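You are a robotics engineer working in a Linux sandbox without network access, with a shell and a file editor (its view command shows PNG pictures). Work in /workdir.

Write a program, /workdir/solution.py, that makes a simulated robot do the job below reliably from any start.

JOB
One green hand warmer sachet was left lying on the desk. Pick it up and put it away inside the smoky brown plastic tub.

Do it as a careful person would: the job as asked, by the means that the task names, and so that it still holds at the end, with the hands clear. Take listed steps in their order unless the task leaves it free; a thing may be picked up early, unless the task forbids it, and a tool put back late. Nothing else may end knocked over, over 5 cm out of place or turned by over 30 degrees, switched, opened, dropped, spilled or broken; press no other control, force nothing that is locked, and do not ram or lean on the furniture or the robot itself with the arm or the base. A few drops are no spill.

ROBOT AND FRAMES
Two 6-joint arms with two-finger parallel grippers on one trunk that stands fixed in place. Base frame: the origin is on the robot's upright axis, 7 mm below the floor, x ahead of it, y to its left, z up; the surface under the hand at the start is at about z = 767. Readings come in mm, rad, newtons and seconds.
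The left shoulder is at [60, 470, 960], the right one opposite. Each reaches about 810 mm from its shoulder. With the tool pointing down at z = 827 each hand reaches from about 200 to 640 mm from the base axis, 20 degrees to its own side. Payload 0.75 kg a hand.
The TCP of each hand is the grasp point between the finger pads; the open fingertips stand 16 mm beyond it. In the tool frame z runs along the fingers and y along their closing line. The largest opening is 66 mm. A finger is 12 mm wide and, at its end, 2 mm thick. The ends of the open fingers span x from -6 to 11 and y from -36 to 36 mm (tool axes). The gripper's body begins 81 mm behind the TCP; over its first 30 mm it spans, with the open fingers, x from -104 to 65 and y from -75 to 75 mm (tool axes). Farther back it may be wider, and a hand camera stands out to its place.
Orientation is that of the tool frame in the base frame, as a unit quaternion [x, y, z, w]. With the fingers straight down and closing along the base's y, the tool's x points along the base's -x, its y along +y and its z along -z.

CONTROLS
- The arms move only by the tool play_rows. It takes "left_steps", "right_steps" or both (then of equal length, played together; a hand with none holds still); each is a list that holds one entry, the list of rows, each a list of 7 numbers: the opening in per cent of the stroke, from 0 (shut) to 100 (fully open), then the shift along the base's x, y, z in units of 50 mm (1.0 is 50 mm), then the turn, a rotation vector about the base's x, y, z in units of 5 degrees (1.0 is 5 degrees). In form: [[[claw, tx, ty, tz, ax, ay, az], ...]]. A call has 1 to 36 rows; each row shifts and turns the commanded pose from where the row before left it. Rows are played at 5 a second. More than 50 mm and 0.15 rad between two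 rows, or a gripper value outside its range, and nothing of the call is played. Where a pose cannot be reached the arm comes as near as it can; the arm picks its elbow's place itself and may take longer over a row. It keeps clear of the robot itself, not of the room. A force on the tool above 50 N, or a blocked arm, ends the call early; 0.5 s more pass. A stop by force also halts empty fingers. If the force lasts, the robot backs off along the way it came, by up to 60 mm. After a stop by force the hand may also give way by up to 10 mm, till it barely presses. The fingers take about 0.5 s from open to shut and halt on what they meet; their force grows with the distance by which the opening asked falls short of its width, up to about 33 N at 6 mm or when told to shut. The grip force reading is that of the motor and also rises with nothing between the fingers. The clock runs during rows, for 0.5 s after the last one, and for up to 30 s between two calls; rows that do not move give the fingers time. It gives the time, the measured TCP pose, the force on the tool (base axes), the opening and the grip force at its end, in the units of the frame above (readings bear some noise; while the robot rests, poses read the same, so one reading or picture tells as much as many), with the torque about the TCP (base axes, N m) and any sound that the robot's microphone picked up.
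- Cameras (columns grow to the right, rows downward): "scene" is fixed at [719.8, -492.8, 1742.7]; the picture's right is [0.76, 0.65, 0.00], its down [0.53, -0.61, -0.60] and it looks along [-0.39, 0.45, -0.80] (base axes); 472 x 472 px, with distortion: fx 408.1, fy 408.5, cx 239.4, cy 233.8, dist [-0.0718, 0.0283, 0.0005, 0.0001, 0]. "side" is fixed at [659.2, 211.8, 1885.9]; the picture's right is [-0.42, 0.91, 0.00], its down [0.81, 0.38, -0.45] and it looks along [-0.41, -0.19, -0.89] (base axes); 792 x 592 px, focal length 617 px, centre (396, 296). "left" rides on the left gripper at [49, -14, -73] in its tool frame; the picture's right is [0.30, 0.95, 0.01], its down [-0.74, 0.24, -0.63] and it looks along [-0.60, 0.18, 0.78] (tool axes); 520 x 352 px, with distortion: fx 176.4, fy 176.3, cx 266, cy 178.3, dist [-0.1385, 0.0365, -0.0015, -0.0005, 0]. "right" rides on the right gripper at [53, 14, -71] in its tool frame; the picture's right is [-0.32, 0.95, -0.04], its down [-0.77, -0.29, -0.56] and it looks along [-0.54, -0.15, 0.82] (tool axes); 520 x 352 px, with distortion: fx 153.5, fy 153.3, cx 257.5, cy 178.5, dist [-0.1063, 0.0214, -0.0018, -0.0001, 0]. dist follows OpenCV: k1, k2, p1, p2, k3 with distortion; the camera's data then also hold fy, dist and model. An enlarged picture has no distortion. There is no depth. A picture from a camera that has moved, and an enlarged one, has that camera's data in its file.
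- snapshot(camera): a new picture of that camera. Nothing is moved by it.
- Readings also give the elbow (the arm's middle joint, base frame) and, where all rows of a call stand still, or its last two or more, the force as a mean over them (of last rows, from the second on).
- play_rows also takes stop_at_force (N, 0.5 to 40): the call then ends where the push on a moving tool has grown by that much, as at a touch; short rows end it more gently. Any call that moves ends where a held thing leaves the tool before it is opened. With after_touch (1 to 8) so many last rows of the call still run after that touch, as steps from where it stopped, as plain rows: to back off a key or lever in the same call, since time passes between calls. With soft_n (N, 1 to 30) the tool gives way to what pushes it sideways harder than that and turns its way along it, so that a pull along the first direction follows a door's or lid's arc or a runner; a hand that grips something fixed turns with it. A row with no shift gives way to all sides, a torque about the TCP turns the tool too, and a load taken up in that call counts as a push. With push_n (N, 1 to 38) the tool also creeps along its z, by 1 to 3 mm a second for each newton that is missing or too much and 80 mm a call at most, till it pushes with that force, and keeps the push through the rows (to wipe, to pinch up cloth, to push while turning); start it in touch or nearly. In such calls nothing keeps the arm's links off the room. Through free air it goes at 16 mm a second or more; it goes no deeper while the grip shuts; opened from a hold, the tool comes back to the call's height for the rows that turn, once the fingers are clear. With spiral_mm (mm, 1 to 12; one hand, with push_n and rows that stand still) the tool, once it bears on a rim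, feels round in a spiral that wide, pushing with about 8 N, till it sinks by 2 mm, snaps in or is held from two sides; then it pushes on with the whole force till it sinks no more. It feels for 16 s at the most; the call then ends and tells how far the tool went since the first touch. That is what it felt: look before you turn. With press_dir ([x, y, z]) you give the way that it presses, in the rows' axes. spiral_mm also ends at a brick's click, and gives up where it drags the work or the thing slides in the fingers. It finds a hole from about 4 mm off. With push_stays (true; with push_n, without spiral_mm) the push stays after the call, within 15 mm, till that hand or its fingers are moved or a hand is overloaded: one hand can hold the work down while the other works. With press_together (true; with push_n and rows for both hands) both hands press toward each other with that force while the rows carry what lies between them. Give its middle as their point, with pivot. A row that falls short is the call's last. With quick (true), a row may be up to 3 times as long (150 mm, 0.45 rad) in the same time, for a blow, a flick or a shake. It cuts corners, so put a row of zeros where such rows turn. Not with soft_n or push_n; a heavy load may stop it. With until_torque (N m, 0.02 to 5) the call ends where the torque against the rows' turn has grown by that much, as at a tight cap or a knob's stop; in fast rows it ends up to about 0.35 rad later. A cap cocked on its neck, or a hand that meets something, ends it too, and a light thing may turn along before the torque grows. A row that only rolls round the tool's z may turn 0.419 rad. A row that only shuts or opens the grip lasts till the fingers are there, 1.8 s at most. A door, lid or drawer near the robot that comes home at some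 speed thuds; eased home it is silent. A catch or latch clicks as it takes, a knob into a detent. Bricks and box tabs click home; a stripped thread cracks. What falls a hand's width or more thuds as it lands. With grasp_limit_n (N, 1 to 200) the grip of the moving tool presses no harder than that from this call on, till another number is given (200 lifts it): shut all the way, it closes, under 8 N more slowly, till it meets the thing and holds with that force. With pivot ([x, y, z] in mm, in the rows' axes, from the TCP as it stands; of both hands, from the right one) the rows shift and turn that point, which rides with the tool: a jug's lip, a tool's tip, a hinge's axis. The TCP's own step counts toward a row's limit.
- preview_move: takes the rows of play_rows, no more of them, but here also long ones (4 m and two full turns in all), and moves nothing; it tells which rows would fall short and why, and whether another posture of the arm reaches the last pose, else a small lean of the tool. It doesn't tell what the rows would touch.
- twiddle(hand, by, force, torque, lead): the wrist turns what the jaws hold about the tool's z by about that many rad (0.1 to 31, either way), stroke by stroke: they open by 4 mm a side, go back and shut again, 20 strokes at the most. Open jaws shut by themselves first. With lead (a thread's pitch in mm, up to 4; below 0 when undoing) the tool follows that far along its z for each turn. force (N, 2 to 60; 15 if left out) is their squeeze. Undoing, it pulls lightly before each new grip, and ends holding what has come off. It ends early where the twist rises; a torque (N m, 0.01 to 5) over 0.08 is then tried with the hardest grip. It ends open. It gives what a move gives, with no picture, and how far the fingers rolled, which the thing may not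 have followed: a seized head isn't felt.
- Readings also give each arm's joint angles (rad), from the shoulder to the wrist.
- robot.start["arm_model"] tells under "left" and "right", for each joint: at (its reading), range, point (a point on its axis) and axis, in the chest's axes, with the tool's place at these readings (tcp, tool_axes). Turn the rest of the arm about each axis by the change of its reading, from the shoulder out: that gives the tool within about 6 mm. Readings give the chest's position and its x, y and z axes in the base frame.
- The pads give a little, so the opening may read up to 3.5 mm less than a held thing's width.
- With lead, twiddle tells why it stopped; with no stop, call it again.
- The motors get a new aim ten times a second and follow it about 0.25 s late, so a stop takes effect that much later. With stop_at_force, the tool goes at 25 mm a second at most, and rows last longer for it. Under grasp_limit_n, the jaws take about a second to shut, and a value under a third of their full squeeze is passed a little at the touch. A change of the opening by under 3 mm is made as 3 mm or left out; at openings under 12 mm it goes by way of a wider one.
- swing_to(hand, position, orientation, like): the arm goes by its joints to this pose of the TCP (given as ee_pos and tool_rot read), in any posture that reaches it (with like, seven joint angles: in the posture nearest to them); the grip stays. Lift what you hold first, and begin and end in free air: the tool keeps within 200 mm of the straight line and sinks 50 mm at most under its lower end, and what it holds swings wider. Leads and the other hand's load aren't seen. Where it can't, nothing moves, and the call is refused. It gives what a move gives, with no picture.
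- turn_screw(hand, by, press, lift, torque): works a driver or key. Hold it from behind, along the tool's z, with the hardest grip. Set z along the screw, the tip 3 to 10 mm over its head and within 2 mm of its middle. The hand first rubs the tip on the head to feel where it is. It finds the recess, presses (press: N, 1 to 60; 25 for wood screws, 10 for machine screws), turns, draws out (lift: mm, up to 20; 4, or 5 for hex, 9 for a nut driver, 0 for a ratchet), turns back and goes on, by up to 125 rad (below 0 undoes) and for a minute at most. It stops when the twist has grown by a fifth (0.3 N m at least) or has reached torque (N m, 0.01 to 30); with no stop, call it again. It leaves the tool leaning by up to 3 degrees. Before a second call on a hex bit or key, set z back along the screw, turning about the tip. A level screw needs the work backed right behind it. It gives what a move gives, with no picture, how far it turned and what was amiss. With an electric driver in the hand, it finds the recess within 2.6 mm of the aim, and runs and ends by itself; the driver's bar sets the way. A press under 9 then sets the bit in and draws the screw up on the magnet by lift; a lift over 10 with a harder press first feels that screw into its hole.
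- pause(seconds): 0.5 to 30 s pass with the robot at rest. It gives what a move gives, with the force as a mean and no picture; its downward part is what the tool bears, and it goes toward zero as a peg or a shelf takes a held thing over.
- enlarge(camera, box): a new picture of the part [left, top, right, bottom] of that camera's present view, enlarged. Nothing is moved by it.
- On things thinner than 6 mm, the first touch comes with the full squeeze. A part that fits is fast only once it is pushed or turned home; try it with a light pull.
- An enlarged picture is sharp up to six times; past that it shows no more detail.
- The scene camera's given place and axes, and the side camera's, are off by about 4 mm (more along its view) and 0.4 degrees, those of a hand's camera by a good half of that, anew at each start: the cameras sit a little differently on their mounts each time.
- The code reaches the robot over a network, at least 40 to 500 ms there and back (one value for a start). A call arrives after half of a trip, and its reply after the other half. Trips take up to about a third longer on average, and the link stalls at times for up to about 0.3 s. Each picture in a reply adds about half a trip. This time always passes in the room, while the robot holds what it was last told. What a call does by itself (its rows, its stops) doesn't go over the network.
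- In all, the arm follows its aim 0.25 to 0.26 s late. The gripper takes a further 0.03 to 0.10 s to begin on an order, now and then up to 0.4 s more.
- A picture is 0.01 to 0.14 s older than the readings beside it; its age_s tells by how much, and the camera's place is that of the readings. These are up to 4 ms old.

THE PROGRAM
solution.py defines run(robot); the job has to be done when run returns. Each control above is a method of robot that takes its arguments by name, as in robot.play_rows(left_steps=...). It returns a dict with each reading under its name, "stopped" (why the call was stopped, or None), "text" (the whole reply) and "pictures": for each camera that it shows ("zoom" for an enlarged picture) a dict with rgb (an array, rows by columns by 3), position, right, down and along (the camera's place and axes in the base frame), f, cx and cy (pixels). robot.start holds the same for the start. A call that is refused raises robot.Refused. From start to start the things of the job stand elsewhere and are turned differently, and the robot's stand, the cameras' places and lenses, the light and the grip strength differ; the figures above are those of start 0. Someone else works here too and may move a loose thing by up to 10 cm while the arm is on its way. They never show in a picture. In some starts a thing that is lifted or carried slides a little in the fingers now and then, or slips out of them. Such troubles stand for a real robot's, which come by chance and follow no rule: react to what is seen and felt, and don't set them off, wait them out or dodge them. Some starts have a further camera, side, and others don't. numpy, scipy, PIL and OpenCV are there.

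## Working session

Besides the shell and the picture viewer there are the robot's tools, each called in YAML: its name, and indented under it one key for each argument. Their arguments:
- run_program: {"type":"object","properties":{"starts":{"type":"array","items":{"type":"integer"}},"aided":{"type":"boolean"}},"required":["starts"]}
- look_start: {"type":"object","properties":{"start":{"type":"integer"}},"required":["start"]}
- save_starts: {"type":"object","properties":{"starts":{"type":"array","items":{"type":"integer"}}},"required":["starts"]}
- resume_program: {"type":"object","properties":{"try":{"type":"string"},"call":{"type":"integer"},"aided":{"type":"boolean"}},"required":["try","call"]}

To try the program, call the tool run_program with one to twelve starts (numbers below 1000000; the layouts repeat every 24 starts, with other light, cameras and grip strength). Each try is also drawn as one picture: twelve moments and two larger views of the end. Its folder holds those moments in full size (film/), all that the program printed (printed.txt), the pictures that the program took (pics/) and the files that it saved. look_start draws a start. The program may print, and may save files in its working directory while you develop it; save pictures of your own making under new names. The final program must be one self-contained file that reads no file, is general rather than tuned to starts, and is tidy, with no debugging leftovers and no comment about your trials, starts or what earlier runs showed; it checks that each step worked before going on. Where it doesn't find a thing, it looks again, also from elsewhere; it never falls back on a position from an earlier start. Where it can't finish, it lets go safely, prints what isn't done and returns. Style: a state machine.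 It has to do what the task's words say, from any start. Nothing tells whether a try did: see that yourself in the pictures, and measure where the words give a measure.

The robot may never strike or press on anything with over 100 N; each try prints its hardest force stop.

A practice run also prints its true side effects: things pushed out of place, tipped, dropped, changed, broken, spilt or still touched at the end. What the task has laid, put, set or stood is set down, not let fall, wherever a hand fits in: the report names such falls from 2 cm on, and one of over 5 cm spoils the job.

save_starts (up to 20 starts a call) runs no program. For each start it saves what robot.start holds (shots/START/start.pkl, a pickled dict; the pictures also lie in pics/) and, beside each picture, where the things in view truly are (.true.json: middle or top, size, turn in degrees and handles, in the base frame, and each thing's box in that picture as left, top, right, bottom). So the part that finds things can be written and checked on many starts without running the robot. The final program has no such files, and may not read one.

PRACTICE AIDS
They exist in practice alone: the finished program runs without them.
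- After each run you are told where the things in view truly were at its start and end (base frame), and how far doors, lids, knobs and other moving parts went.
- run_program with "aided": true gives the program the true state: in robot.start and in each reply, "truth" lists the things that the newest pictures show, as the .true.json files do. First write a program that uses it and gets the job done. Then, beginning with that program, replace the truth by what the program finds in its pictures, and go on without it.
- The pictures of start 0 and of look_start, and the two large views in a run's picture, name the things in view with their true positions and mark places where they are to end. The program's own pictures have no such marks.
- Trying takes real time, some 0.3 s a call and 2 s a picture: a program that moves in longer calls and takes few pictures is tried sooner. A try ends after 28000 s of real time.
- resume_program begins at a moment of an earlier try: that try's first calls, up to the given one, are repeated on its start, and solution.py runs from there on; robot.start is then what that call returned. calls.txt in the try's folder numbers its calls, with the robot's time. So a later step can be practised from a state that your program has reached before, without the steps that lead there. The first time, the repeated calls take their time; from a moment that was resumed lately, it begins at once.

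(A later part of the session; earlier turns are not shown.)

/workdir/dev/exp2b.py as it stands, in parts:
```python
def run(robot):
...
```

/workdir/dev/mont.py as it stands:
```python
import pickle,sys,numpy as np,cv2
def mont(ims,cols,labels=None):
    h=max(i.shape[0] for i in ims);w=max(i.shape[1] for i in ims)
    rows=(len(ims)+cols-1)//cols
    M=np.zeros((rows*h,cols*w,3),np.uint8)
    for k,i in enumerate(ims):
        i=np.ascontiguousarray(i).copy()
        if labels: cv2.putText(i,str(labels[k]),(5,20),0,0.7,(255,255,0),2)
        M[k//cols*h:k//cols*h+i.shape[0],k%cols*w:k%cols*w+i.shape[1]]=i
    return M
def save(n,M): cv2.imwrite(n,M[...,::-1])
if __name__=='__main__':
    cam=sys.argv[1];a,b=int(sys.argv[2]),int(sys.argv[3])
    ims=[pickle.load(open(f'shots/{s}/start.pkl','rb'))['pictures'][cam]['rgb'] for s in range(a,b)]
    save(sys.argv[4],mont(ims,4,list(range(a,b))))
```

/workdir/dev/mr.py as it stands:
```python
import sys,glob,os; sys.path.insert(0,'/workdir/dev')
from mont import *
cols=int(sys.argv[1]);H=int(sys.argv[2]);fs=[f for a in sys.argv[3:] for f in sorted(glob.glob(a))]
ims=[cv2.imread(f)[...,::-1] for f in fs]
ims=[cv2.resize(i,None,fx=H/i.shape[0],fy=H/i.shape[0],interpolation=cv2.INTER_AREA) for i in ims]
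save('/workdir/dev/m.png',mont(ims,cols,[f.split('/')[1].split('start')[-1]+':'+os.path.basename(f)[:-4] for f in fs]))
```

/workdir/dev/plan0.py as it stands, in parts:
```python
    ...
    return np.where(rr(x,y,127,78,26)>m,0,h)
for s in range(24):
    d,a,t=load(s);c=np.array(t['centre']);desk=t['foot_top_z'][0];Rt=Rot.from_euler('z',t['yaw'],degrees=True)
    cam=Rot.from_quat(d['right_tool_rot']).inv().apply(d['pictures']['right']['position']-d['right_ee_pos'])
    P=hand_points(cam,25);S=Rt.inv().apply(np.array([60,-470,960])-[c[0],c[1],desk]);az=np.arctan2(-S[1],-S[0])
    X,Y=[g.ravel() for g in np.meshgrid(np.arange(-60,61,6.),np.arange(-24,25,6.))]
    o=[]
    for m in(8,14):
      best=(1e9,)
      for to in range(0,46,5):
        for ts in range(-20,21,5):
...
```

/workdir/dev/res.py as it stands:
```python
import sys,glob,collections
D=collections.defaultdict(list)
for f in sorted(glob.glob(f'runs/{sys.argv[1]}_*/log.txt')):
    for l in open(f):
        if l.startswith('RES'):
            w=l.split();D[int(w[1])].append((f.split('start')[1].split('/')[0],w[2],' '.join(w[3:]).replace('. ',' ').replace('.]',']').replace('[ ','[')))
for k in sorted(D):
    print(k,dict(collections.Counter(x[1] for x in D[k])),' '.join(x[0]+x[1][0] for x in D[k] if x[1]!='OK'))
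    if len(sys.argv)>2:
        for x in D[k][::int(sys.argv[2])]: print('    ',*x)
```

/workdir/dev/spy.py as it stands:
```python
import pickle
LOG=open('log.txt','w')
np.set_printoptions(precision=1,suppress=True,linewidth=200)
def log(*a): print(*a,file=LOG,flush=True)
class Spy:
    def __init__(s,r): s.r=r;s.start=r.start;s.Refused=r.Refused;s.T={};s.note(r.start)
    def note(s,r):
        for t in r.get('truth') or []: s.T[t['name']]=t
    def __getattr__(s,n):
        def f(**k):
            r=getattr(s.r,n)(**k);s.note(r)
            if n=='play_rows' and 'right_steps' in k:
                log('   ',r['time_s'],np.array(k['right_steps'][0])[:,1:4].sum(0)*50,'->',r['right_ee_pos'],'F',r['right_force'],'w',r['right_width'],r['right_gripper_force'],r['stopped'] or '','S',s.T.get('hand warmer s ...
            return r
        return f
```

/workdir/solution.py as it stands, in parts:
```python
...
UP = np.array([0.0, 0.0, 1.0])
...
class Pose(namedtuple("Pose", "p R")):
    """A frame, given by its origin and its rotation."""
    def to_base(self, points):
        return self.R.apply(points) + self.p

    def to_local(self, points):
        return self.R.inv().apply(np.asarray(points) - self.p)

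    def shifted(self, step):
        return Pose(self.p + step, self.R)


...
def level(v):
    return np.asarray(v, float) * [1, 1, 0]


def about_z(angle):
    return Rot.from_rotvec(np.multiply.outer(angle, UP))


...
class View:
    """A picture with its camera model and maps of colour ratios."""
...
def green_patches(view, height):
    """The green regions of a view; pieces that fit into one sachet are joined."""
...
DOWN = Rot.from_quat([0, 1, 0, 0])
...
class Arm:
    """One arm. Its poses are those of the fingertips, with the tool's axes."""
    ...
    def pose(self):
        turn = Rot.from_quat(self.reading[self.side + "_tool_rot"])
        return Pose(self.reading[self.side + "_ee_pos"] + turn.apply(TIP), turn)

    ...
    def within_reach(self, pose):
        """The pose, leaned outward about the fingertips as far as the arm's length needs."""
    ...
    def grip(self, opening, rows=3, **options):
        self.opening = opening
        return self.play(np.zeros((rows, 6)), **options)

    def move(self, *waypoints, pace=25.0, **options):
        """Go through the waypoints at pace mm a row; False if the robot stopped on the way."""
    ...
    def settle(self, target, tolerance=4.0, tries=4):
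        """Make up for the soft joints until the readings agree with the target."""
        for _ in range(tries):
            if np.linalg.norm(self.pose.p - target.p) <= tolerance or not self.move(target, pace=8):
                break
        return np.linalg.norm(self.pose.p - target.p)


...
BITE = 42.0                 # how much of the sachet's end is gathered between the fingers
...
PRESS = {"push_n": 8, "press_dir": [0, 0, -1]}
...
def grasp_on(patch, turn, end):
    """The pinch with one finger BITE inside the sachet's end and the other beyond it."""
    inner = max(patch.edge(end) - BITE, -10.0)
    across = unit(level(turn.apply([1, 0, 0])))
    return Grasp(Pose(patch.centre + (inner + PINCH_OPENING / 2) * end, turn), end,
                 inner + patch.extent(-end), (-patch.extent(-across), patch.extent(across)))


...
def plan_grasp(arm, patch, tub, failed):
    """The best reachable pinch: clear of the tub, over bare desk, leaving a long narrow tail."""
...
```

```bash
cd /workdir; grep -h -B1 'passed its limit' runs/008_*/log.txt | sed -E 's/ \(the readings.*one//; s/T \[.*//; s/the force on the tool passed its//' | tr -s ' ' | tr -d , ; for s in 0 2 12 29; do echo "== $s"; grep '^RES [036]' runs/008_start$s/log.txt | sed 's/\. / /g; s/\.\]/]/g; s/RES //' | tr -s ' '; done;  python3 - <<'E'
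import glob,subprocess
fs=[f for s in (0,2) for f in sorted(glob.glob(f'runs/008_start{s}/pics/*right.png'))[1:22]]
subprocess.run(['python3','dev/mr.py','7','160']+fs)
E
```

```text
 63.2 [0. 0. 0.] -> [451.3 -432.0 784.3] F [-2.1 3.6 13.8] w 66.0 0.2 S [454.0 -442.0 777.0] 
 70.4 [0. 0. 0.] -> [454.7 -436.7 784.3] F [-1.9 1.1 -0.8] w 1.6 33.3 stopped in row 5 (right hand): limit at 50 N S [460.0 -445.0 780.0] 
--
 624.7 [0. 0. 0.] -> [434.7 -403.2 787.1] F [3.1 0.0 9.2] w 60.1 0.3 S [478.0 -440.0 776.0] 
 625.9 [0. 0. 0.] -> [419.2 -395.7 786.0] F [-0.7 0.7 0.0] w 8.7 0.0 stopped in row 1 (right hand): limit at 56 N S [478.0 -440.0 776.0] 
--
 517.4 [0. 0. 0.] -> [396.7 -537.2 773.2] F [1.5 -4.0 8.9] w 60.4 1.6 S [392.0 -554.0 762.0] 
 518.5 [0. 0. 0.] -> [397.4 -535.9 774.1] F [1.6 2.0 1.4] w 54.6 0.1 stopped in row 1 (right hand): limit at 50 N S [392.0 -552.0 762.0] 
--
 176.3 [ -4.8 -2.5 -33.4] -> [597.0 -153.5 834.3] F [18.1 16.1 19.7] w 60.0 0.0 S [609.0 -144.0 774.0] 
 178.1 [-13.9 -0.2 -30.1] -> [596.6 -153.1 833.5] F [-11.1 -11.8 0.6] w 60.0 0.1 stopped in row 6 (right hand): limit at 50 N S [609.0 -144.0 774.0] 
== 0
6 OK 6 w 1.6 0.9 gf 32.7 tilt 10 [-11 1 -7] [-18 6 -7] [-8 16 3]
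0 OK 6 w 1.6 0.9 gf 32.6 tilt 10 [ 9 -8 -3] [ 6 -9 -4] [-1 -8 18]
3 SLIP 6 w 1.6 0.0 gf 23.6 tilt 10 [-3 13 -2] [-8 8 3] [ 9 -4 16]
0 SLIP 4 w 2.5 0.0 gf 0.0 tilt 10 [11 37 -6] [ 2 3 15] [ 6 -2 20]
6 OK 6 w 1.9 1.6 gf 33.2 tilt 10 [-8 3 -7] [-11 -0 -2] [-8 -2 3]
3 MISS 1 w 8.7 0.0 gf 26.3 tilt 10 [ 13 -55 -8] [ 28 -84 104] [ 28 -84 104]
== 2
0 OK 6 w 1.4 1.0 gf 33.4 tilt 20 [-6 4 0] [-0 1 6] [ 5 -1 7]
3 MISS 1 w 0.0 0.0 gf 26.6 tilt 20 [ 1 30 -2] [12 8 38] [12 8 38]
6 OK 6 w 1.6 1.4 gf 33.3 tilt 25 [-8 -4 -1] [-8 -0 2] [ 0 6 19]
0 OK 6 w 1.8 1.6 gf 11.0 tilt 55 [-3 11 0] [1 0 3] [ 2 7 25]
6 OK 6 w 1.6 1.2 gf 33.1 tilt 25 [ -2 -1 -10] [ -3 5 -10] [ 1 5 -11]
3 MISS 1 w 0.0 0.0 gf 24.2 tilt 55 [ 27 -17 24] [91 32 84] [91 32 84]
== 12
6 OK 6 w 1.3 1.3 gf 29.3 tilt 10 [-1 1 -2] [3 2 8] [ 3 -1 18]
3 OK 6 w 1.7 1.6 gf 29.9 tilt 10 [ 0 -16 -4] [-4 -6 -5] [5 1 4]
0 OK 6 w 1.4 1.0 gf 29.9 tilt 10 [-1 -6 -0] [ 0 2 24] [23 2 16]
3 OK 6 w 4.7 3.8 gf 5.0 tilt 10 [ 1 23 -5] [ 5 1 -1] [5 1 0]
6 OK 6 w 1.8 1.8 gf 30.5 tilt 10 [ 3 7 -17] [ 5 1 -18] [ 8 1 -20]
0 OK 6 w 6.5 1.4 gf 29.7 tilt 10 [-4 3 -5] [-10 -3 -11] [-13 -1 -3]
== 29
3 OK 6 w 1.8 1.8 gf 21.8 tilt 10 [-6 25 -1] [ 2 8 17] [-9 7 16]
6 OK 6 w 6.5 1.4 gf 21.3 tilt 55 [12 -6 4] [11 1 3] [10 1 2]
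0 OK 6 w 1.8 1.8 gf 22.5 tilt 30 [-6 0 6] [-10 1 2] [-10 -0 -0]
3 OK 6 w 1.8 1.8 gf 3.5 tilt 15 [-8 35 0] [-4 8 14] [19 4 34]
6 MISS 1 w 0.0 0.0 gf 16.9 tilt 55 [33 2 17] [91 11 67] [91 11 67]
0 SLIP 5 w 3.2 0.0 gf 0.0 tilt 15 [-5 7 -3] [-9 2 2] [-11 -7 16]
```

View /workdir/dev/m.png

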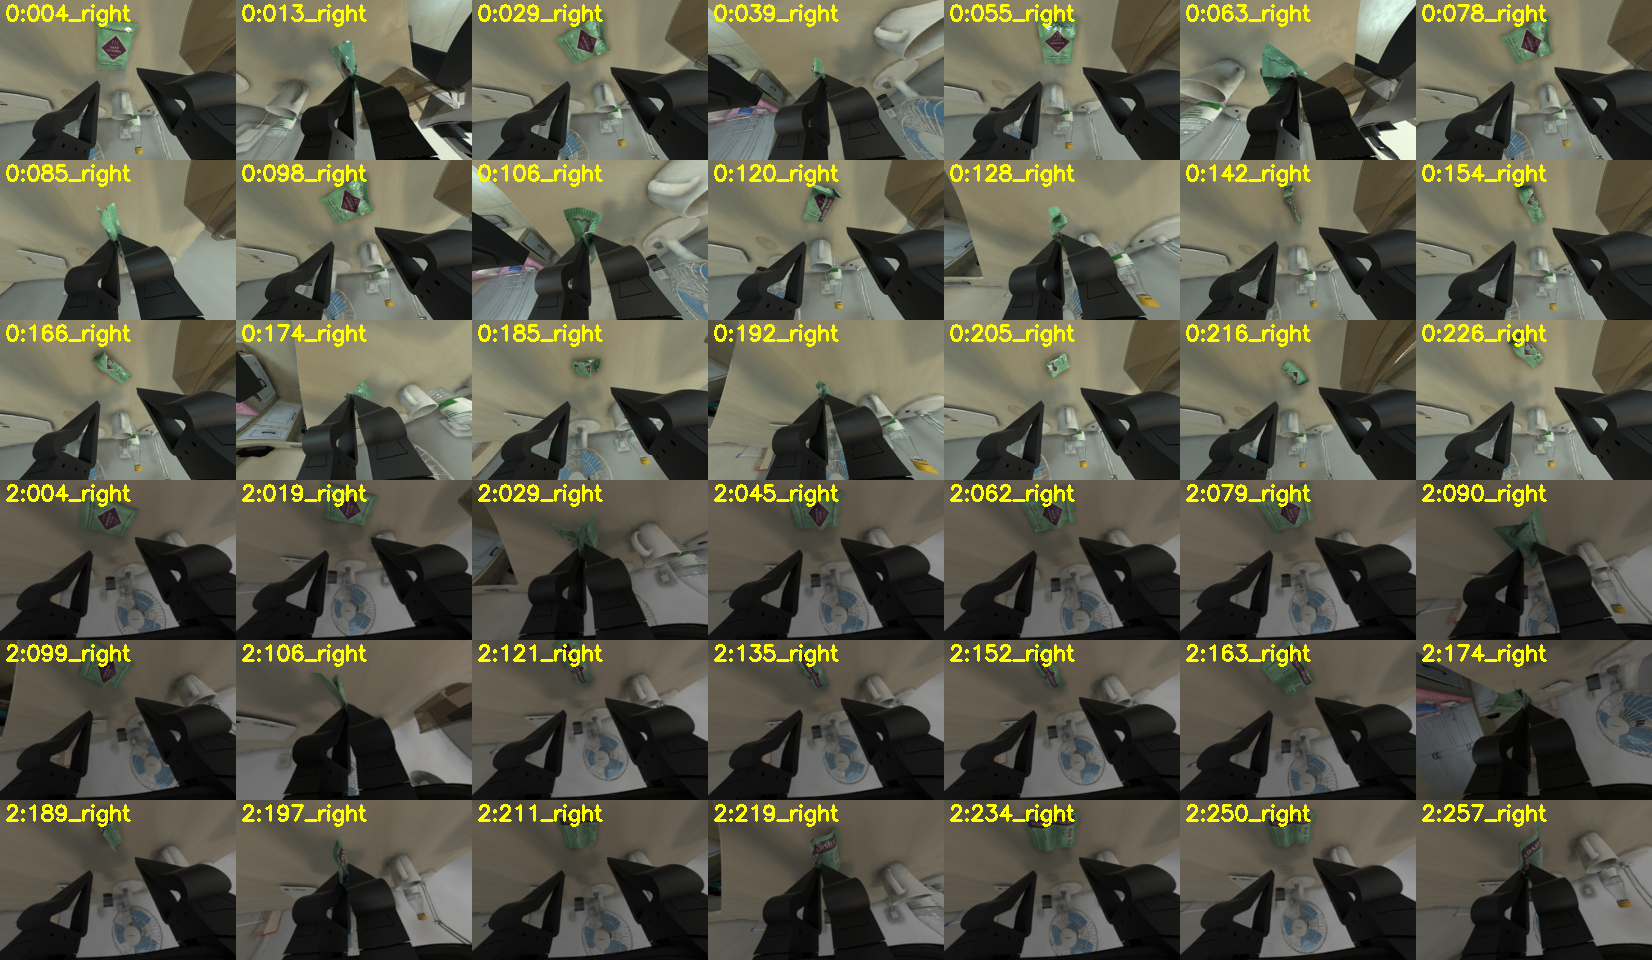

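```bash
cd /workdir; cat > dev/exp3.py <<'E'
PINCH_OPENING=60.;BITE=71.
def run(robot):
    robot=Spy(robot)
    arm,oth=Arm(robot,'right'),Arm(robot,'left')
    S=lambda:np.array(robot.T['hand warmer sachet']['centre'])
    t=robot.T['smoky brown tub'];desk=t['foot_top_z'][0];tub=Pose(level(t['centre'])+desk*UP,about_z(np.radians(t['yaw'])))
    patch=max(green_patches(View(robot.start['pictures']['scene']),desk+4),key=lambda p:p.share)
    oth.move(oth.pose.shifted(50*UP),Pose(np.array([260,440,1130.]),DOWN),pace=45)
    see=lambda:View(robot.snapshot(camera='right')['pictures']['right'])
    lim=LIM[int(S()[0])]
    for attempt in range(5):
        g=plan_grasp(arm,patch,tub,[]);arm.opening=PINCH_OPENING
        look=Pose(g.pose.to_base([-21,0,-80]),g.pose.R)
        arm.move(Pose(np.r_[look.p[:2],desk+200],look.R),look)
        robot.pause(seconds=1)
        new=min([p for p in green_patches(see(),desk+4) if p.share>.2],key=lambda p:np.linalg.norm(p.centre-patch.centre))
        moved=np.linalg.norm(new.centre-patch.centre);patch=new;s0=S()
        if moved>35: continue
        g=grasp_on(patch,g.pose.R,g.end)
        arm.move(g.pose.shifted(50*UP),g.pose.shifted(14*UP),pace=12);arm.settle(g.pose.shifted(14*UP),5,1)
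        if np.linalg.norm(S()-s0)>5: continue
        for k in range(5):
            z=arm.pose.p[2];arm.grip(PINCH_OPENING,5,**PRESS)
            if z-arm.pose.p[2]<1.2 and k:break
        see();s0=arm.pose.to_local(S())
        arm.grip(12,2,**PRESS);w1=arm.width;s1=arm.pose.to_local(S())
        arm.grip(0,3,grasp_limit_n=lim,**PRESS);w2=arm.width
        top=arm.within_reach(Pose(level(patch.centre)+(desk+200)*UP,g.pose.R));tr=[];t0=arm.reading['time_s']
        for k in range(14):
            w=Pose(top.p-(k%2)*50*UP,top.R*about_z(.6*(k%2)))
            if k==0: w=arm.pose.shifted(170*UP)
            arm.move(w,pace=20)
            if S()[2]<desk+22:tr.append('LOST');break
            tr.append('%d'%arm.pose.to_local(S())[2]);gf=arm.reading['right_gripper_force'];w3=arm.width
            if k==0:see()
        else: see()
        log('RES',lim,'LOST' if 'LOST' in tr else 'OK',s0.round(),s1.round(),'w',w1,w2,arm.width,'gf',arm.reading['right_gripper_force'],'%ds:'%(arm.reading['time_s']-t0),*tr)
        if len(tr)>1:break
        arm.grip(66,3,grasp_limit_n=200)
LIM={446:3,606:6,637:12,488:3,603:6,615:12,580:3,542:6,569:12,579:3,520:6,496:12}
E
cat src/[a-d]_*.py dev/spy.py dev/exp3.py > solution.py
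sed -e 's/for s in range(24)/for s in (1,9,14,20,22,2)/; s/for m in(8,14)/for m,RE in((10,590),(10,600),(6,590),(6,600))/; s/<592/<RE/; s/range(0,46,5)/range(0,56,5)/; s/-60,61,6/-72,73,6/; s/hand_points(cam,25)/hand_points(cam,45)/; s/print(s,.*/print(s,o)/' dev/plan0.py > dev/plan1.py; python3 dev/plan1.py
```

```text
1 [(63, 45, -10, -110, 42, -18), (54, 50, -10, 60, 54, 18), (51, 55, -5, 60, 54, 24), (40, 40, -5, -20, 24, 0)]
9 [(55, 55, -5, 60, -54, -24), (40, 50, -5, 50, -54, -18), (41, 50, 0, 60, -42, -24), (33, 45, 0, 50, -42, -18)]
14 [(40, 45, 0, 60, -48, -12), (24, 45, 10, 60, -54, -24), (27, 45, -5, 50, -48, 0), (20, 40, 10, 60, -42, -18)]
20 [(40, 35, -5, -100, -36, 12), (34, 30, -5, -110, -30, 18), (23, 40, 0, 60, -42, -24), (17, 35, 5, 50, -36, -24)]
22 [(57, 15, 10, -20, 0, 6), (48, 20, 10, -40, 6, -24), (34, 15, -5, -100, -66, -12), (22, 20, 10, -40, 6, -24)]
2 [(34, 30, -5, -110, -30, 12), (26, 25, -5, -110, -24, 18), (20, 25, 0, -20, -6, 0), (16, 30, 0, 50, -30, -18)]
```

run_program:
  starts: [0,1,2,3,4,5,6,7,8,9,10,11]
  aided: true

```text
start 0: the program ran to its end; ended at 53 s after 26 calls; force stops 0; side effects: warmer is still touched; picture: runs/009_start0/film.png
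truly, at the start (base frame, mm): hand warmer sachet middle [446.0, -417.0, 771.0], turned 78.0 degrees; smoky brown tub middle [368.0, -215.0, 828.0], turned -160.0 degrees
truly, at the end (base frame, mm): hand warmer sachet middle [448.0, -429.0, 920.0]; smoky brown tub middle [368.0, -215.0, 828.0], turned -160.0 degrees; mug middle [633.0, -405.0, 815.0], turned 175.0 degrees; side unit top drawer middle [485.0, -360.0, 626.0], slid to 0.0 (shut 0.0, open 360.0); lid middle [782.0, -346.0, 977.0], turned -47.0 degrees; water bottle middle [782.0, -346.0, 874.0], turned -47.0 degrees; desk fan speed dial middle [757.0, -623.0, 814.0], turned to 0.0 degrees (shut 0.0, open 120.0); desk fan vanes middle [785.0, -621.0, 1032.0], turned to 0.0 degrees (shut 0.0, open 180.0); desk lamp middle [754.0, -192.0, 995.0], turned -86.0 degrees; desk fan middle [827.0, -618.0, 967.0], turned -86.0 degrees
truly, parts that move: side unit top drawer slides from 0 (shut) to 360 (open) mm: 0 at the start, 0 to 0 on the way, 0 at the end; desk fan speed dial turns from 0 (shut) to 120 (open) degrees: 0 at the start, 0 to 0 on the way, 0 at the end; desk lamp switch slides from 0 (shut) to 2 (open) mm: -0 at the start, -0 to -0 on the way, -0 at the end; side unit middle drawer slides from 0 (shut) to 360 (open) mm: 27.5 at the start, 27.5 to 27.5 on the way, 27.5 at the end; desk fan vanes turns from 0 (shut) to 180 (open) degrees: 0 at the start, 0 to 0 on the way, 0 at the end

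start 1: the program ran to its end; ended at 72 s after 35 calls; force stops 0; side effects: warmer is still touched; picture: runs/009_start1/film.png
truly, at the start (base frame, mm): hand warmer sachet middle [606.0, -99.0, 767.0], turned 31.0 degrees; smoky brown tub middle [495.0, 87.0, 824.0], turned 33.0 degrees
truly, at the end (base frame, mm): hand warmer sachet middle [558.0, -36.0, 890.0]; smoky brown tub middle [495.0, 87.0, 824.0], turned 33.0 degrees; mug middle [753.0, 103.0, 811.0], turned -108.0 degrees; side unit top drawer middle [597.0, -11.0, 622.0], slid to 64.1 (shut 0.0, open 360.0); stock card middle [541.0, -69.0, 581.0], turned -46.0 degrees; marker pen middle [469.0, 30.0, 590.0], turned -130.0 degrees; lid middle [894.0, 205.0, 973.0], turned -57.0 degrees; water bottle middle [894.0, 205.0, 870.0], turned -57.0 degrees
truly, parts that move: side unit top drawer slides from 0 (shut) to 360 (open) mm: 64.1 at the start, 64.1 to 64.1 on the way, 64.1 at the end; ink pad lid turns from 0 (shut) to 115 (open) degrees: -0 at the start, -0 to -0 on the way, -0 at the end; desk fan speed dial turns from 0 (shut) to 120 (open) degrees: 0 at the start, 0 to 0 on the way, 0 at the end; side unit middle drawer slides from 0 (shut) to 360 (open) mm: 0 at the start, 0 to 0 on the way, 0 at the end

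start 2: the program ran to its end; ended at 64 s after 34 calls; force stops 0; side effects: warmer is still touched; picture: runs/009_start2/film.png
truly, at the start (base frame, mm): hand warmer sachet middle [637.0, -190.0, 758.0], turned -11.0 degrees; smoky brown tub middle [397.0, 112.0, 816.0], turned -138.0 degrees
truly, at the end (base frame, mm): hand warmer sachet middle [693.0, -208.0, 897.0]; smoky brown tub middle [397.0, 112.0, 816.0], turned -138.0 degrees; mug middle [672.0, 19.0, 802.0], turned -118.0 degrees; desk fan speed dial middle [937.0, -46.0, 802.0], turned to 0.0 degrees (shut 0.0, open 120.0); desk fan vanes middle [959.0, -28.0, 1020.0], turned to 0.0 degrees (shut 0.0, open 180.0); desk fan middle [991.0, -1.0, 954.0], turned -50.0 degrees; lid middle [745.0, 160.0, 965.0], turned -110.0 degrees; water bottle middle [745.0, 160.0, 861.0], turned -110.0 degrees; kitchen scale middle [1023.0, -333.0, 764.0], turned -92.0 degrees; side unit top drawer middle [563.0, 5.0, 614.0], slid to 0.0 (shut 0.0, open 360.0)
truly, parts that move: side unit top drawer slides from 0 (shut) to 360 (open) mm: 0 at the start, 0 to 0 on the way, 0 at the end; desk fan speed dial turns from 0 (shut) to 120 (open) degrees: 0 at the start, 0 to 0 on the way, 0 at the end; desk fan vanes turns from 0 (shut) to 180 (open) degrees: 0 at the start, 0 to 0 on the way, 0 at the end; side unit middle drawer slides from 0 (shut) to 360 (open) mm: 36 at the start, 36 to 36 on the way, 36 at the end

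start 3: the program ran to its end; ended at 63 s after 27 calls; force stops 0; side effects: warmer is still touched; picture: runs/009_start3/film.png
truly, at the start (base frame, mm): hand warmer sachet middle [488.0, -124.0, 761.0], turned 141.0 degrees; smoky brown tub middle [353.0, 34.0, 819.0], turned 139.0 degrees
truly, at the end (base frame, mm): hand warmer sachet middle [483.0, -122.0, 871.0]; smoky brown tub middle [353.0, 34.0, 819.0], turned 139.0 degrees; mug middle [743.0, 23.0, 805.0], turned -62.0 degrees; lid middle [757.0, 201.0, 968.0], turned -71.0 degrees; water bottle middle [757.0, 201.0, 864.0], turned -71.0 degrees
truly, parts that move: side unit top drawer slides from 0 (shut) to 360 (open) mm: 0 at the start, 0 to 0 on the way, 0 at the end; desk fan speed dial turns from 0 (shut) to 120 (open) degrees: 0 at the start, 0 to 0 on the way, 0 at the end

start 4: the program ran to its end; ended at 54 s after 26 calls; force stops 0; side effects: warmer is still touched; picture: runs/009_start4/film.png
truly, at the start (base frame, mm): hand warmer sachet middle [603.0, -202.0, 760.0], turned 97.0 degrees; smoky brown tub middle [432.0, -48.0, 818.0], turned -36.0 degrees
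truly, at the end (base frame, mm): hand warmer sachet middle [613.0, -207.0, 879.0]; smoky brown tub middle [432.0, -48.0, 818.0], turned -36.0 degrees; mug middle [696.0, 23.0, 804.0], turned -94.0 degrees; side unit top drawer middle [574.0, -16.0, 615.0], slid to 0.0 (shut 0.0, open 360.0); desk fan speed dial middle [952.0, -33.0, 804.0], turned to 0.0 degrees (shut 0.0, open 120.0); desk fan vanes middle [972.0, -13.0, 1022.0], turned to 0.0 degrees (shut 0.0, open 180.0); kitchen scale tare button middle [999.0, -373.0, 776.0], slid to -0.0 (shut 0.0, open 2.0)
truly, parts that move: side unit top drawer slides from 0 (shut) to 360 (open) mm: 0 at the start, 0 to 0 on the way, 0 at the end; desk fan speed dial turns from 0 (shut) to 120 (open) degrees: 0 at the start, 0 to 0 on the way, 0 at the end; side unit middle drawer slides from 0 (shut) to 360 (open) mm: 0 at the start, 0 to 0 on the way, 0 at the end; desk fan vanes turns from 0 (shut) to 180 (open) degrees: 0 at the start, 0 to 0 on the way, 0 at the end; kitchen scale tare button slides from 0 (shut) to 2 (open) mm: -0 at the start, -0 to -0 on the way, -0 at the end

start 5: the program ran to its end; ended at 55 s after 26 calls; force stops 0; side effects: warmer is still touched; picture: runs/009_start5/film.png
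truly, at the start (base frame, mm): hand warmer sachet middle [615.0, -165.0, 772.0], turned -166.0 degrees; smoky brown tub middle [418.0, -29.0, 830.0], turned -134.0 degrees
truly, at the end (base frame, mm): hand warmer sachet middle [623.0, -162.0, 906.0]; smoky brown tub middle [418.0, -29.0, 830.0], turned -134.0 degrees; mug middle [699.0, -1.0, 816.0], turned -135.0 degrees; side unit top drawer middle [586.0, -54.0, 628.0], slid to 0.0 (shut 0.0, open 360.0); lid middle [844.0, 84.0, 979.0], turned -19.0 degrees; water bottle middle [844.0, 84.0, 875.0], turned -19.0 degrees; desk fan speed dial middle [962.0, -93.0, 816.0], turned to 0.0 degrees (shut 0.0, open 120.0); desk fan vanes middle [983.0, -73.0, 1034.0], turned to 0.0 degrees (shut 0.0, open 180.0); desk fan middle [1014.0, -46.0, 968.0], turned -48.0 degrees
truly, parts that move: side unit top drawer slides from 0 (shut) to 360 (open) mm: 0 at the start, 0 to 0 on the way, 0 at the end; desk fan speed dial turns from 0 (shut) to 120 (open) degrees: 0 at the start, 0 to 0 on the way, 0 at the end; desk fan vanes turns from 0 (shut) to 180 (open) degrees: 0 at the start, 0 to 0 on the way, 0 at the end; side unit middle drawer slides from 0 (shut) to 360 (open) mm: 0 at the start, 0 to 0 on the way, 0 at the end

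start 6: the program ran to its end; ended at 64 s after 27 calls; force stops 0; side effects: warmer is still touched; picture: runs/009_start6/film.png
truly, at the start (base frame, mm): hand warmer sachet middle [580.0, -242.0, 771.0], turned 160.0 degrees; smoky brown tub middle [467.0, -32.0, 828.0], turned 36.0 degrees
truly, at the end (base frame, mm): hand warmer sachet middle [572.0, -247.0, 884.0]; smoky brown tub middle [467.0, -32.0, 828.0], turned 36.0 degrees; mug middle [719.0, -78.0, 815.0], turned -147.0 degrees; side unit top drawer middle [573.0, -68.0, 626.0], slid to 0.0 (shut 0.0, open 360.0); lid middle [784.0, 91.0, 977.0], turned -93.0 degrees; water bottle middle [784.0, 91.0, 874.0], turned -93.0 degrees; desk fan speed dial middle [947.0, -122.0, 815.0], turned to 0.0 degrees (shut 0.0, open 120.0); desk fan vanes middle [969.0, -104.0, 1033.0], turned to 0.0 degrees (shut 0.0, open 180.0)
truly, parts that move: side unit top drawer slides from 0 (shut) to 360 (open) mm: 0 at the start, 0 to 0 on the way, 0 at the end; desk fan speed dial turns from 0 (shut) to 120 (open) degrees: 0 at the start, 0 to 0 on the way, 0 at the end; desk fan vanes turns from 0 (shut) to 180 (open) degrees: 0 at the start, 0 to 0 on the way, 0 at the end; side unit middle drawer slides from 0 (shut) to 360 (open) mm: 0 at the start, 0 to 0 on the way, 0 at the end

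start 7: the program ran to its end; ended at 52 s after 26 calls; force stops 0; side effects: warmer is still touched; picture: runs/009_start7/film.png
truly, at the start (base frame, mm): hand warmer sachet middle [542.0, -62.0, 762.0], turned -27.0 degrees; smoky brown tub middle [351.0, 49.0, 820.0], turned 135.0 degrees
truly, at the end (base frame, mm): hand warmer sachet middle [536.0, -64.0, 891.0]; smoky brown tub middle [351.0, 49.0, 820.0], turned 135.0 degrees; mug middle [694.0, 67.0, 806.0], turned -70.0 degrees; lid middle [804.0, 95.0, 969.0], turned -18.0 degrees; water bottle middle [804.0, 95.0, 865.0], turned -18.0 degrees; side unit top drawer middle [570.0, 23.0, 617.0], slid to 0.0 (shut 0.0, open 360.0); desk fan speed dial middle [947.0, -4.0, 806.0], turned to 0.0 degrees (shut 0.0, open 120.0); desk fan vanes middle [968.0, 16.0, 1024.0], turned to 0.0 degrees (shut 0.0, open 180.0)
truly, parts that move: side unit top drawer slides from 0 (shut) to 360 (open) mm: 0 at the start, 0 to 0 on the way, 0 at the end; desk fan speed dial turns from 0 (shut) to 120 (open) degrees: 0 at the start, 0 to 0 on the way, 0 at the end; side unit middle drawer slides from 0 (shut) to 360 (open) mm: 58.6 at the start, 58.6 to 58.6 on the way, 58.6 at the end; desk fan vanes turns from 0 (shut) to 180 (open) degrees: 0 at the start, 0 to 0 on the way, 0 at the end

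start 8: the program ran to its end; ended at 78 s after 37 calls; force stops 0; side effects: warmer is still touched; picture: runs/009_start8/film.png
truly, at the start (base frame, mm): hand warmer sachet middle [569.0, -98.0, 757.0], turned 134.0 degrees; smoky brown tub middle [445.0, 32.0, 815.0], turned 29.0 degrees
truly, at the end (base frame, mm): hand warmer sachet middle [566.0, -101.0, 900.0]; smoky brown tub middle [445.0, 32.0, 815.0], turned 29.0 degrees; mug middle [725.0, -73.0, 801.0], turned -128.0 degrees; lid middle [817.0, 83.0, 964.0], turned -61.0 degrees; water bottle middle [817.0, 83.0, 860.0], turned -61.0 degrees
truly, parts that move: side unit top drawer slides from 0 (shut) to 360 (open) mm: 0 at the start, 0 to 0 on the way, 0 at the end; desk fan speed dial turns from 0 (shut) to 120 (open) degrees: 0 at the start, 0 to 0 on the way, 0 at the end; side unit middle drawer slides from 0 (shut) to 360 (open) mm: 0 at the start, 0 to 0 on the way, 0 at the end

start 9: the program ran to its end; ended at 63 s after 28 calls; force stops 0; side effects: warmer is still touched; picture: runs/009_start9/film.png
truly, at the start (base frame, mm): hand warmer sachet middle [579.0, -36.0, 761.0], turned -98.0 degrees; smoky brown tub middle [401.0, 149.0, 819.0], turned -141.0 degrees
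truly, at the end (base frame, mm): hand warmer sachet middle [582.0, -42.0, 894.0]; smoky brown tub middle [401.0, 149.0, 819.0], turned -141.0 degrees; mug middle [694.0, 51.0, 805.0], turned -89.0 degrees; side unit top drawer middle [550.0, 36.0, 616.0], slid to 44.0 (shut 0.0, open 360.0); lid middle [846.0, 231.0, 968.0], turned -20.0 degrees; water bottle middle [846.0, 231.0, 864.0], turned -20.0 degrees; desk fan speed dial middle [958.0, 68.0, 805.0], turned to 0.0 degrees (shut 0.0, open 120.0); desk fan vanes middle [977.0, 89.0, 1023.0], turned to 0.0 degrees (shut 0.0, open 180.0)
truly, parts that move: side unit top drawer slides from 0 (shut) to 360 (open) mm: 44 at the start, 44 to 44 on the way, 44 at the end; desk fan speed dial turns from 0 (shut) to 120 (open) degrees: 0 at the start, 0 to 0 on the way, 0 at the end; side unit middle drawer slides from 0 (shut) to 360 (open) mm: 29.8 at the start, 29.8 to 29.8 on the way, 29.8 at the end; desk fan vanes turns from 0 (shut) to 180 (open) degrees: 0 at the start, 0 to 0 on the way, 0 at the end

start 10: the program ran to its end; ended at 59 s after 27 calls; force stops 0; side effects: warmer is still touched; picture: runs/009_start10/film.png
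truly, at the start (base frame, mm): hand warmer sachet middle [520.0, -122.0, 758.0], turned -169.0 degrees; smoky brown tub middle [446.0, 72.0, 816.0], turned -139.0 degrees
truly, at the end (base frame, mm): hand warmer sachet middle [506.0, -106.0, 874.0]; smoky brown tub middle [446.0, 72.0, 816.0], turned -139.0 degrees; mug middle [764.0, -19.0, 802.0], turned -60.0 degrees; side unit top drawer middle [613.0, 9.0, 614.0], slid to 0.0 (shut 0.0, open 360.0)
truly, parts that move: side unit top drawer slides from 0 (shut) to 360 (open) mm: 0 at the start, 0 to 0 on the way, 0 at the end; side unit middle drawer slides from 0 (shut) to 360 (open) mm: 0 at the start, 0 to 0 on the way, 0 at the end

start 11: the program ran to its end; ended at 57 s after 26 calls; force stops 0; side effects: warmer is still touched; picture: runs/009_start11/film.png
truly, at the start (base frame, mm): hand warmer sachet middle [496.0, -67.0, 767.0], turned -53.0 degrees; smoky brown tub middle [415.0, 89.0, 825.0], turned 32.0 degrees
truly, at the end (base frame, mm): hand warmer sachet middle [486.0, -76.0, 878.0]; smoky brown tub middle [415.0, 89.0, 825.0], turned 32.0 degrees; mug middle [681.0, 81.0, 811.0], turned -160.0 degrees; side unit top drawer middle [580.0, 21.0, 623.0], slid to 0.0 (shut 0.0, open 360.0); lid middle [766.0, 182.0, 974.0], turned -61.0 degrees; water bottle middle [766.0, 182.0, 870.0], turned -61.0 degrees
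truly, parts that move: side unit top drawer slides from 0 (shut) to 360 (open) mm: 0 at the start, 0 to 0 on the way, 0 at the end; side unit middle drawer slides from 0 (shut) to 360 (open) mm: 0 at the start, 0 to 0 on the way, 0 at the end; desk fan speed dial turns from 0 (shut) to 120 (open) degrees: 0 at the start, 0 to 0 on the way, 0 at the end
```

```bash
cd /workdir; python3 dev/res.py 009 1
```

```text
3 {'OK': 4} 
     0 OK [2 -30 -1] [4 -19 -5] w 12.1 12.1 1.9 gf 5.0 33s: 17 17 17 17 17 16 17 17 16 16 17 15 14 12
     3 OK [7 -32 -5] [3 -21 -8] w 11.3 9.5 2.8 gf 2.8 37s: -1 0 0 2 26 26 26 26 26 26 26 25 25 24
     6 OK [-2 -21 -2] [-2 -22 -4] w 10.5 10.9 1.9 gf 3.7 37s: 23 23 23 22 23 22 22 19 20 19 17 17 18 18
     9 OK [-7 -18 1] [-7 -15 -3] w 11.8 4.3 5.0 gf 2.3 35s: 9 9 9 10 9 10 9 9 9 9 9 9 10 9
6 {'OK': 4} 
     1 OK [-2 21 1] [-2 15 -2] w 10.8 1.6 1.6 gf 17.8 32s: 13 17 15 16 15 19 15 7 6 5 4 6 7 7
     10 OK [-3 23 -2] [-2 15 -4] w 9.8 3.5 2.0 gf 6.8 35s: 18 19 19 19 20 20 19 17 20 21 23 21 23 22
     4 OK [-0 -12 0] [3 -12 -4] w 10.5 1.4 2.0 gf 6.1 32s: 10 11 10 11 13 12 13 12 13 12 13 14 19 20
     7 OK [-1 23 -1] [-2 13 -3] w 12.5 6.2 2.0 gf 5.0 33s: 13 15 14 15 15 15 14 15 15 15 16 15 16 15
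12 {'OK': 4, 'LOST': 1} 8L
     11 OK [-7 32 0] [-1 21 -3] w 12.6 1.9 1.7 gf 11.8 34s: 14 17 16 19 21 15 17 27 26 28 29 26 27 26
     2 OK [-8 27 2] [-8 19 -3] w 11.2 2.0 1.8 gf 13.1 31s: 13 13 14 13 13 13 14 14 13 13 14 12 13 14
     5 OK [-0 20 -1] [-0 15 -6] w 12.0 1.5 1.8 gf 12.8 33s: 4 5 7 7 6 7 7 8 10 9 8 10 10 12
     8 LOST [4 28 -1] [-0 25 -8] w 10.9 0.0 0.0 gf 20.3 2s: LOST
     8 OK [6 29 -2] [1 17 -4] w 11.8 1.9 1.9 gf 13.3 34s: 5 6 7 7 6 9 8 8 7 7 8 8 4 7
```

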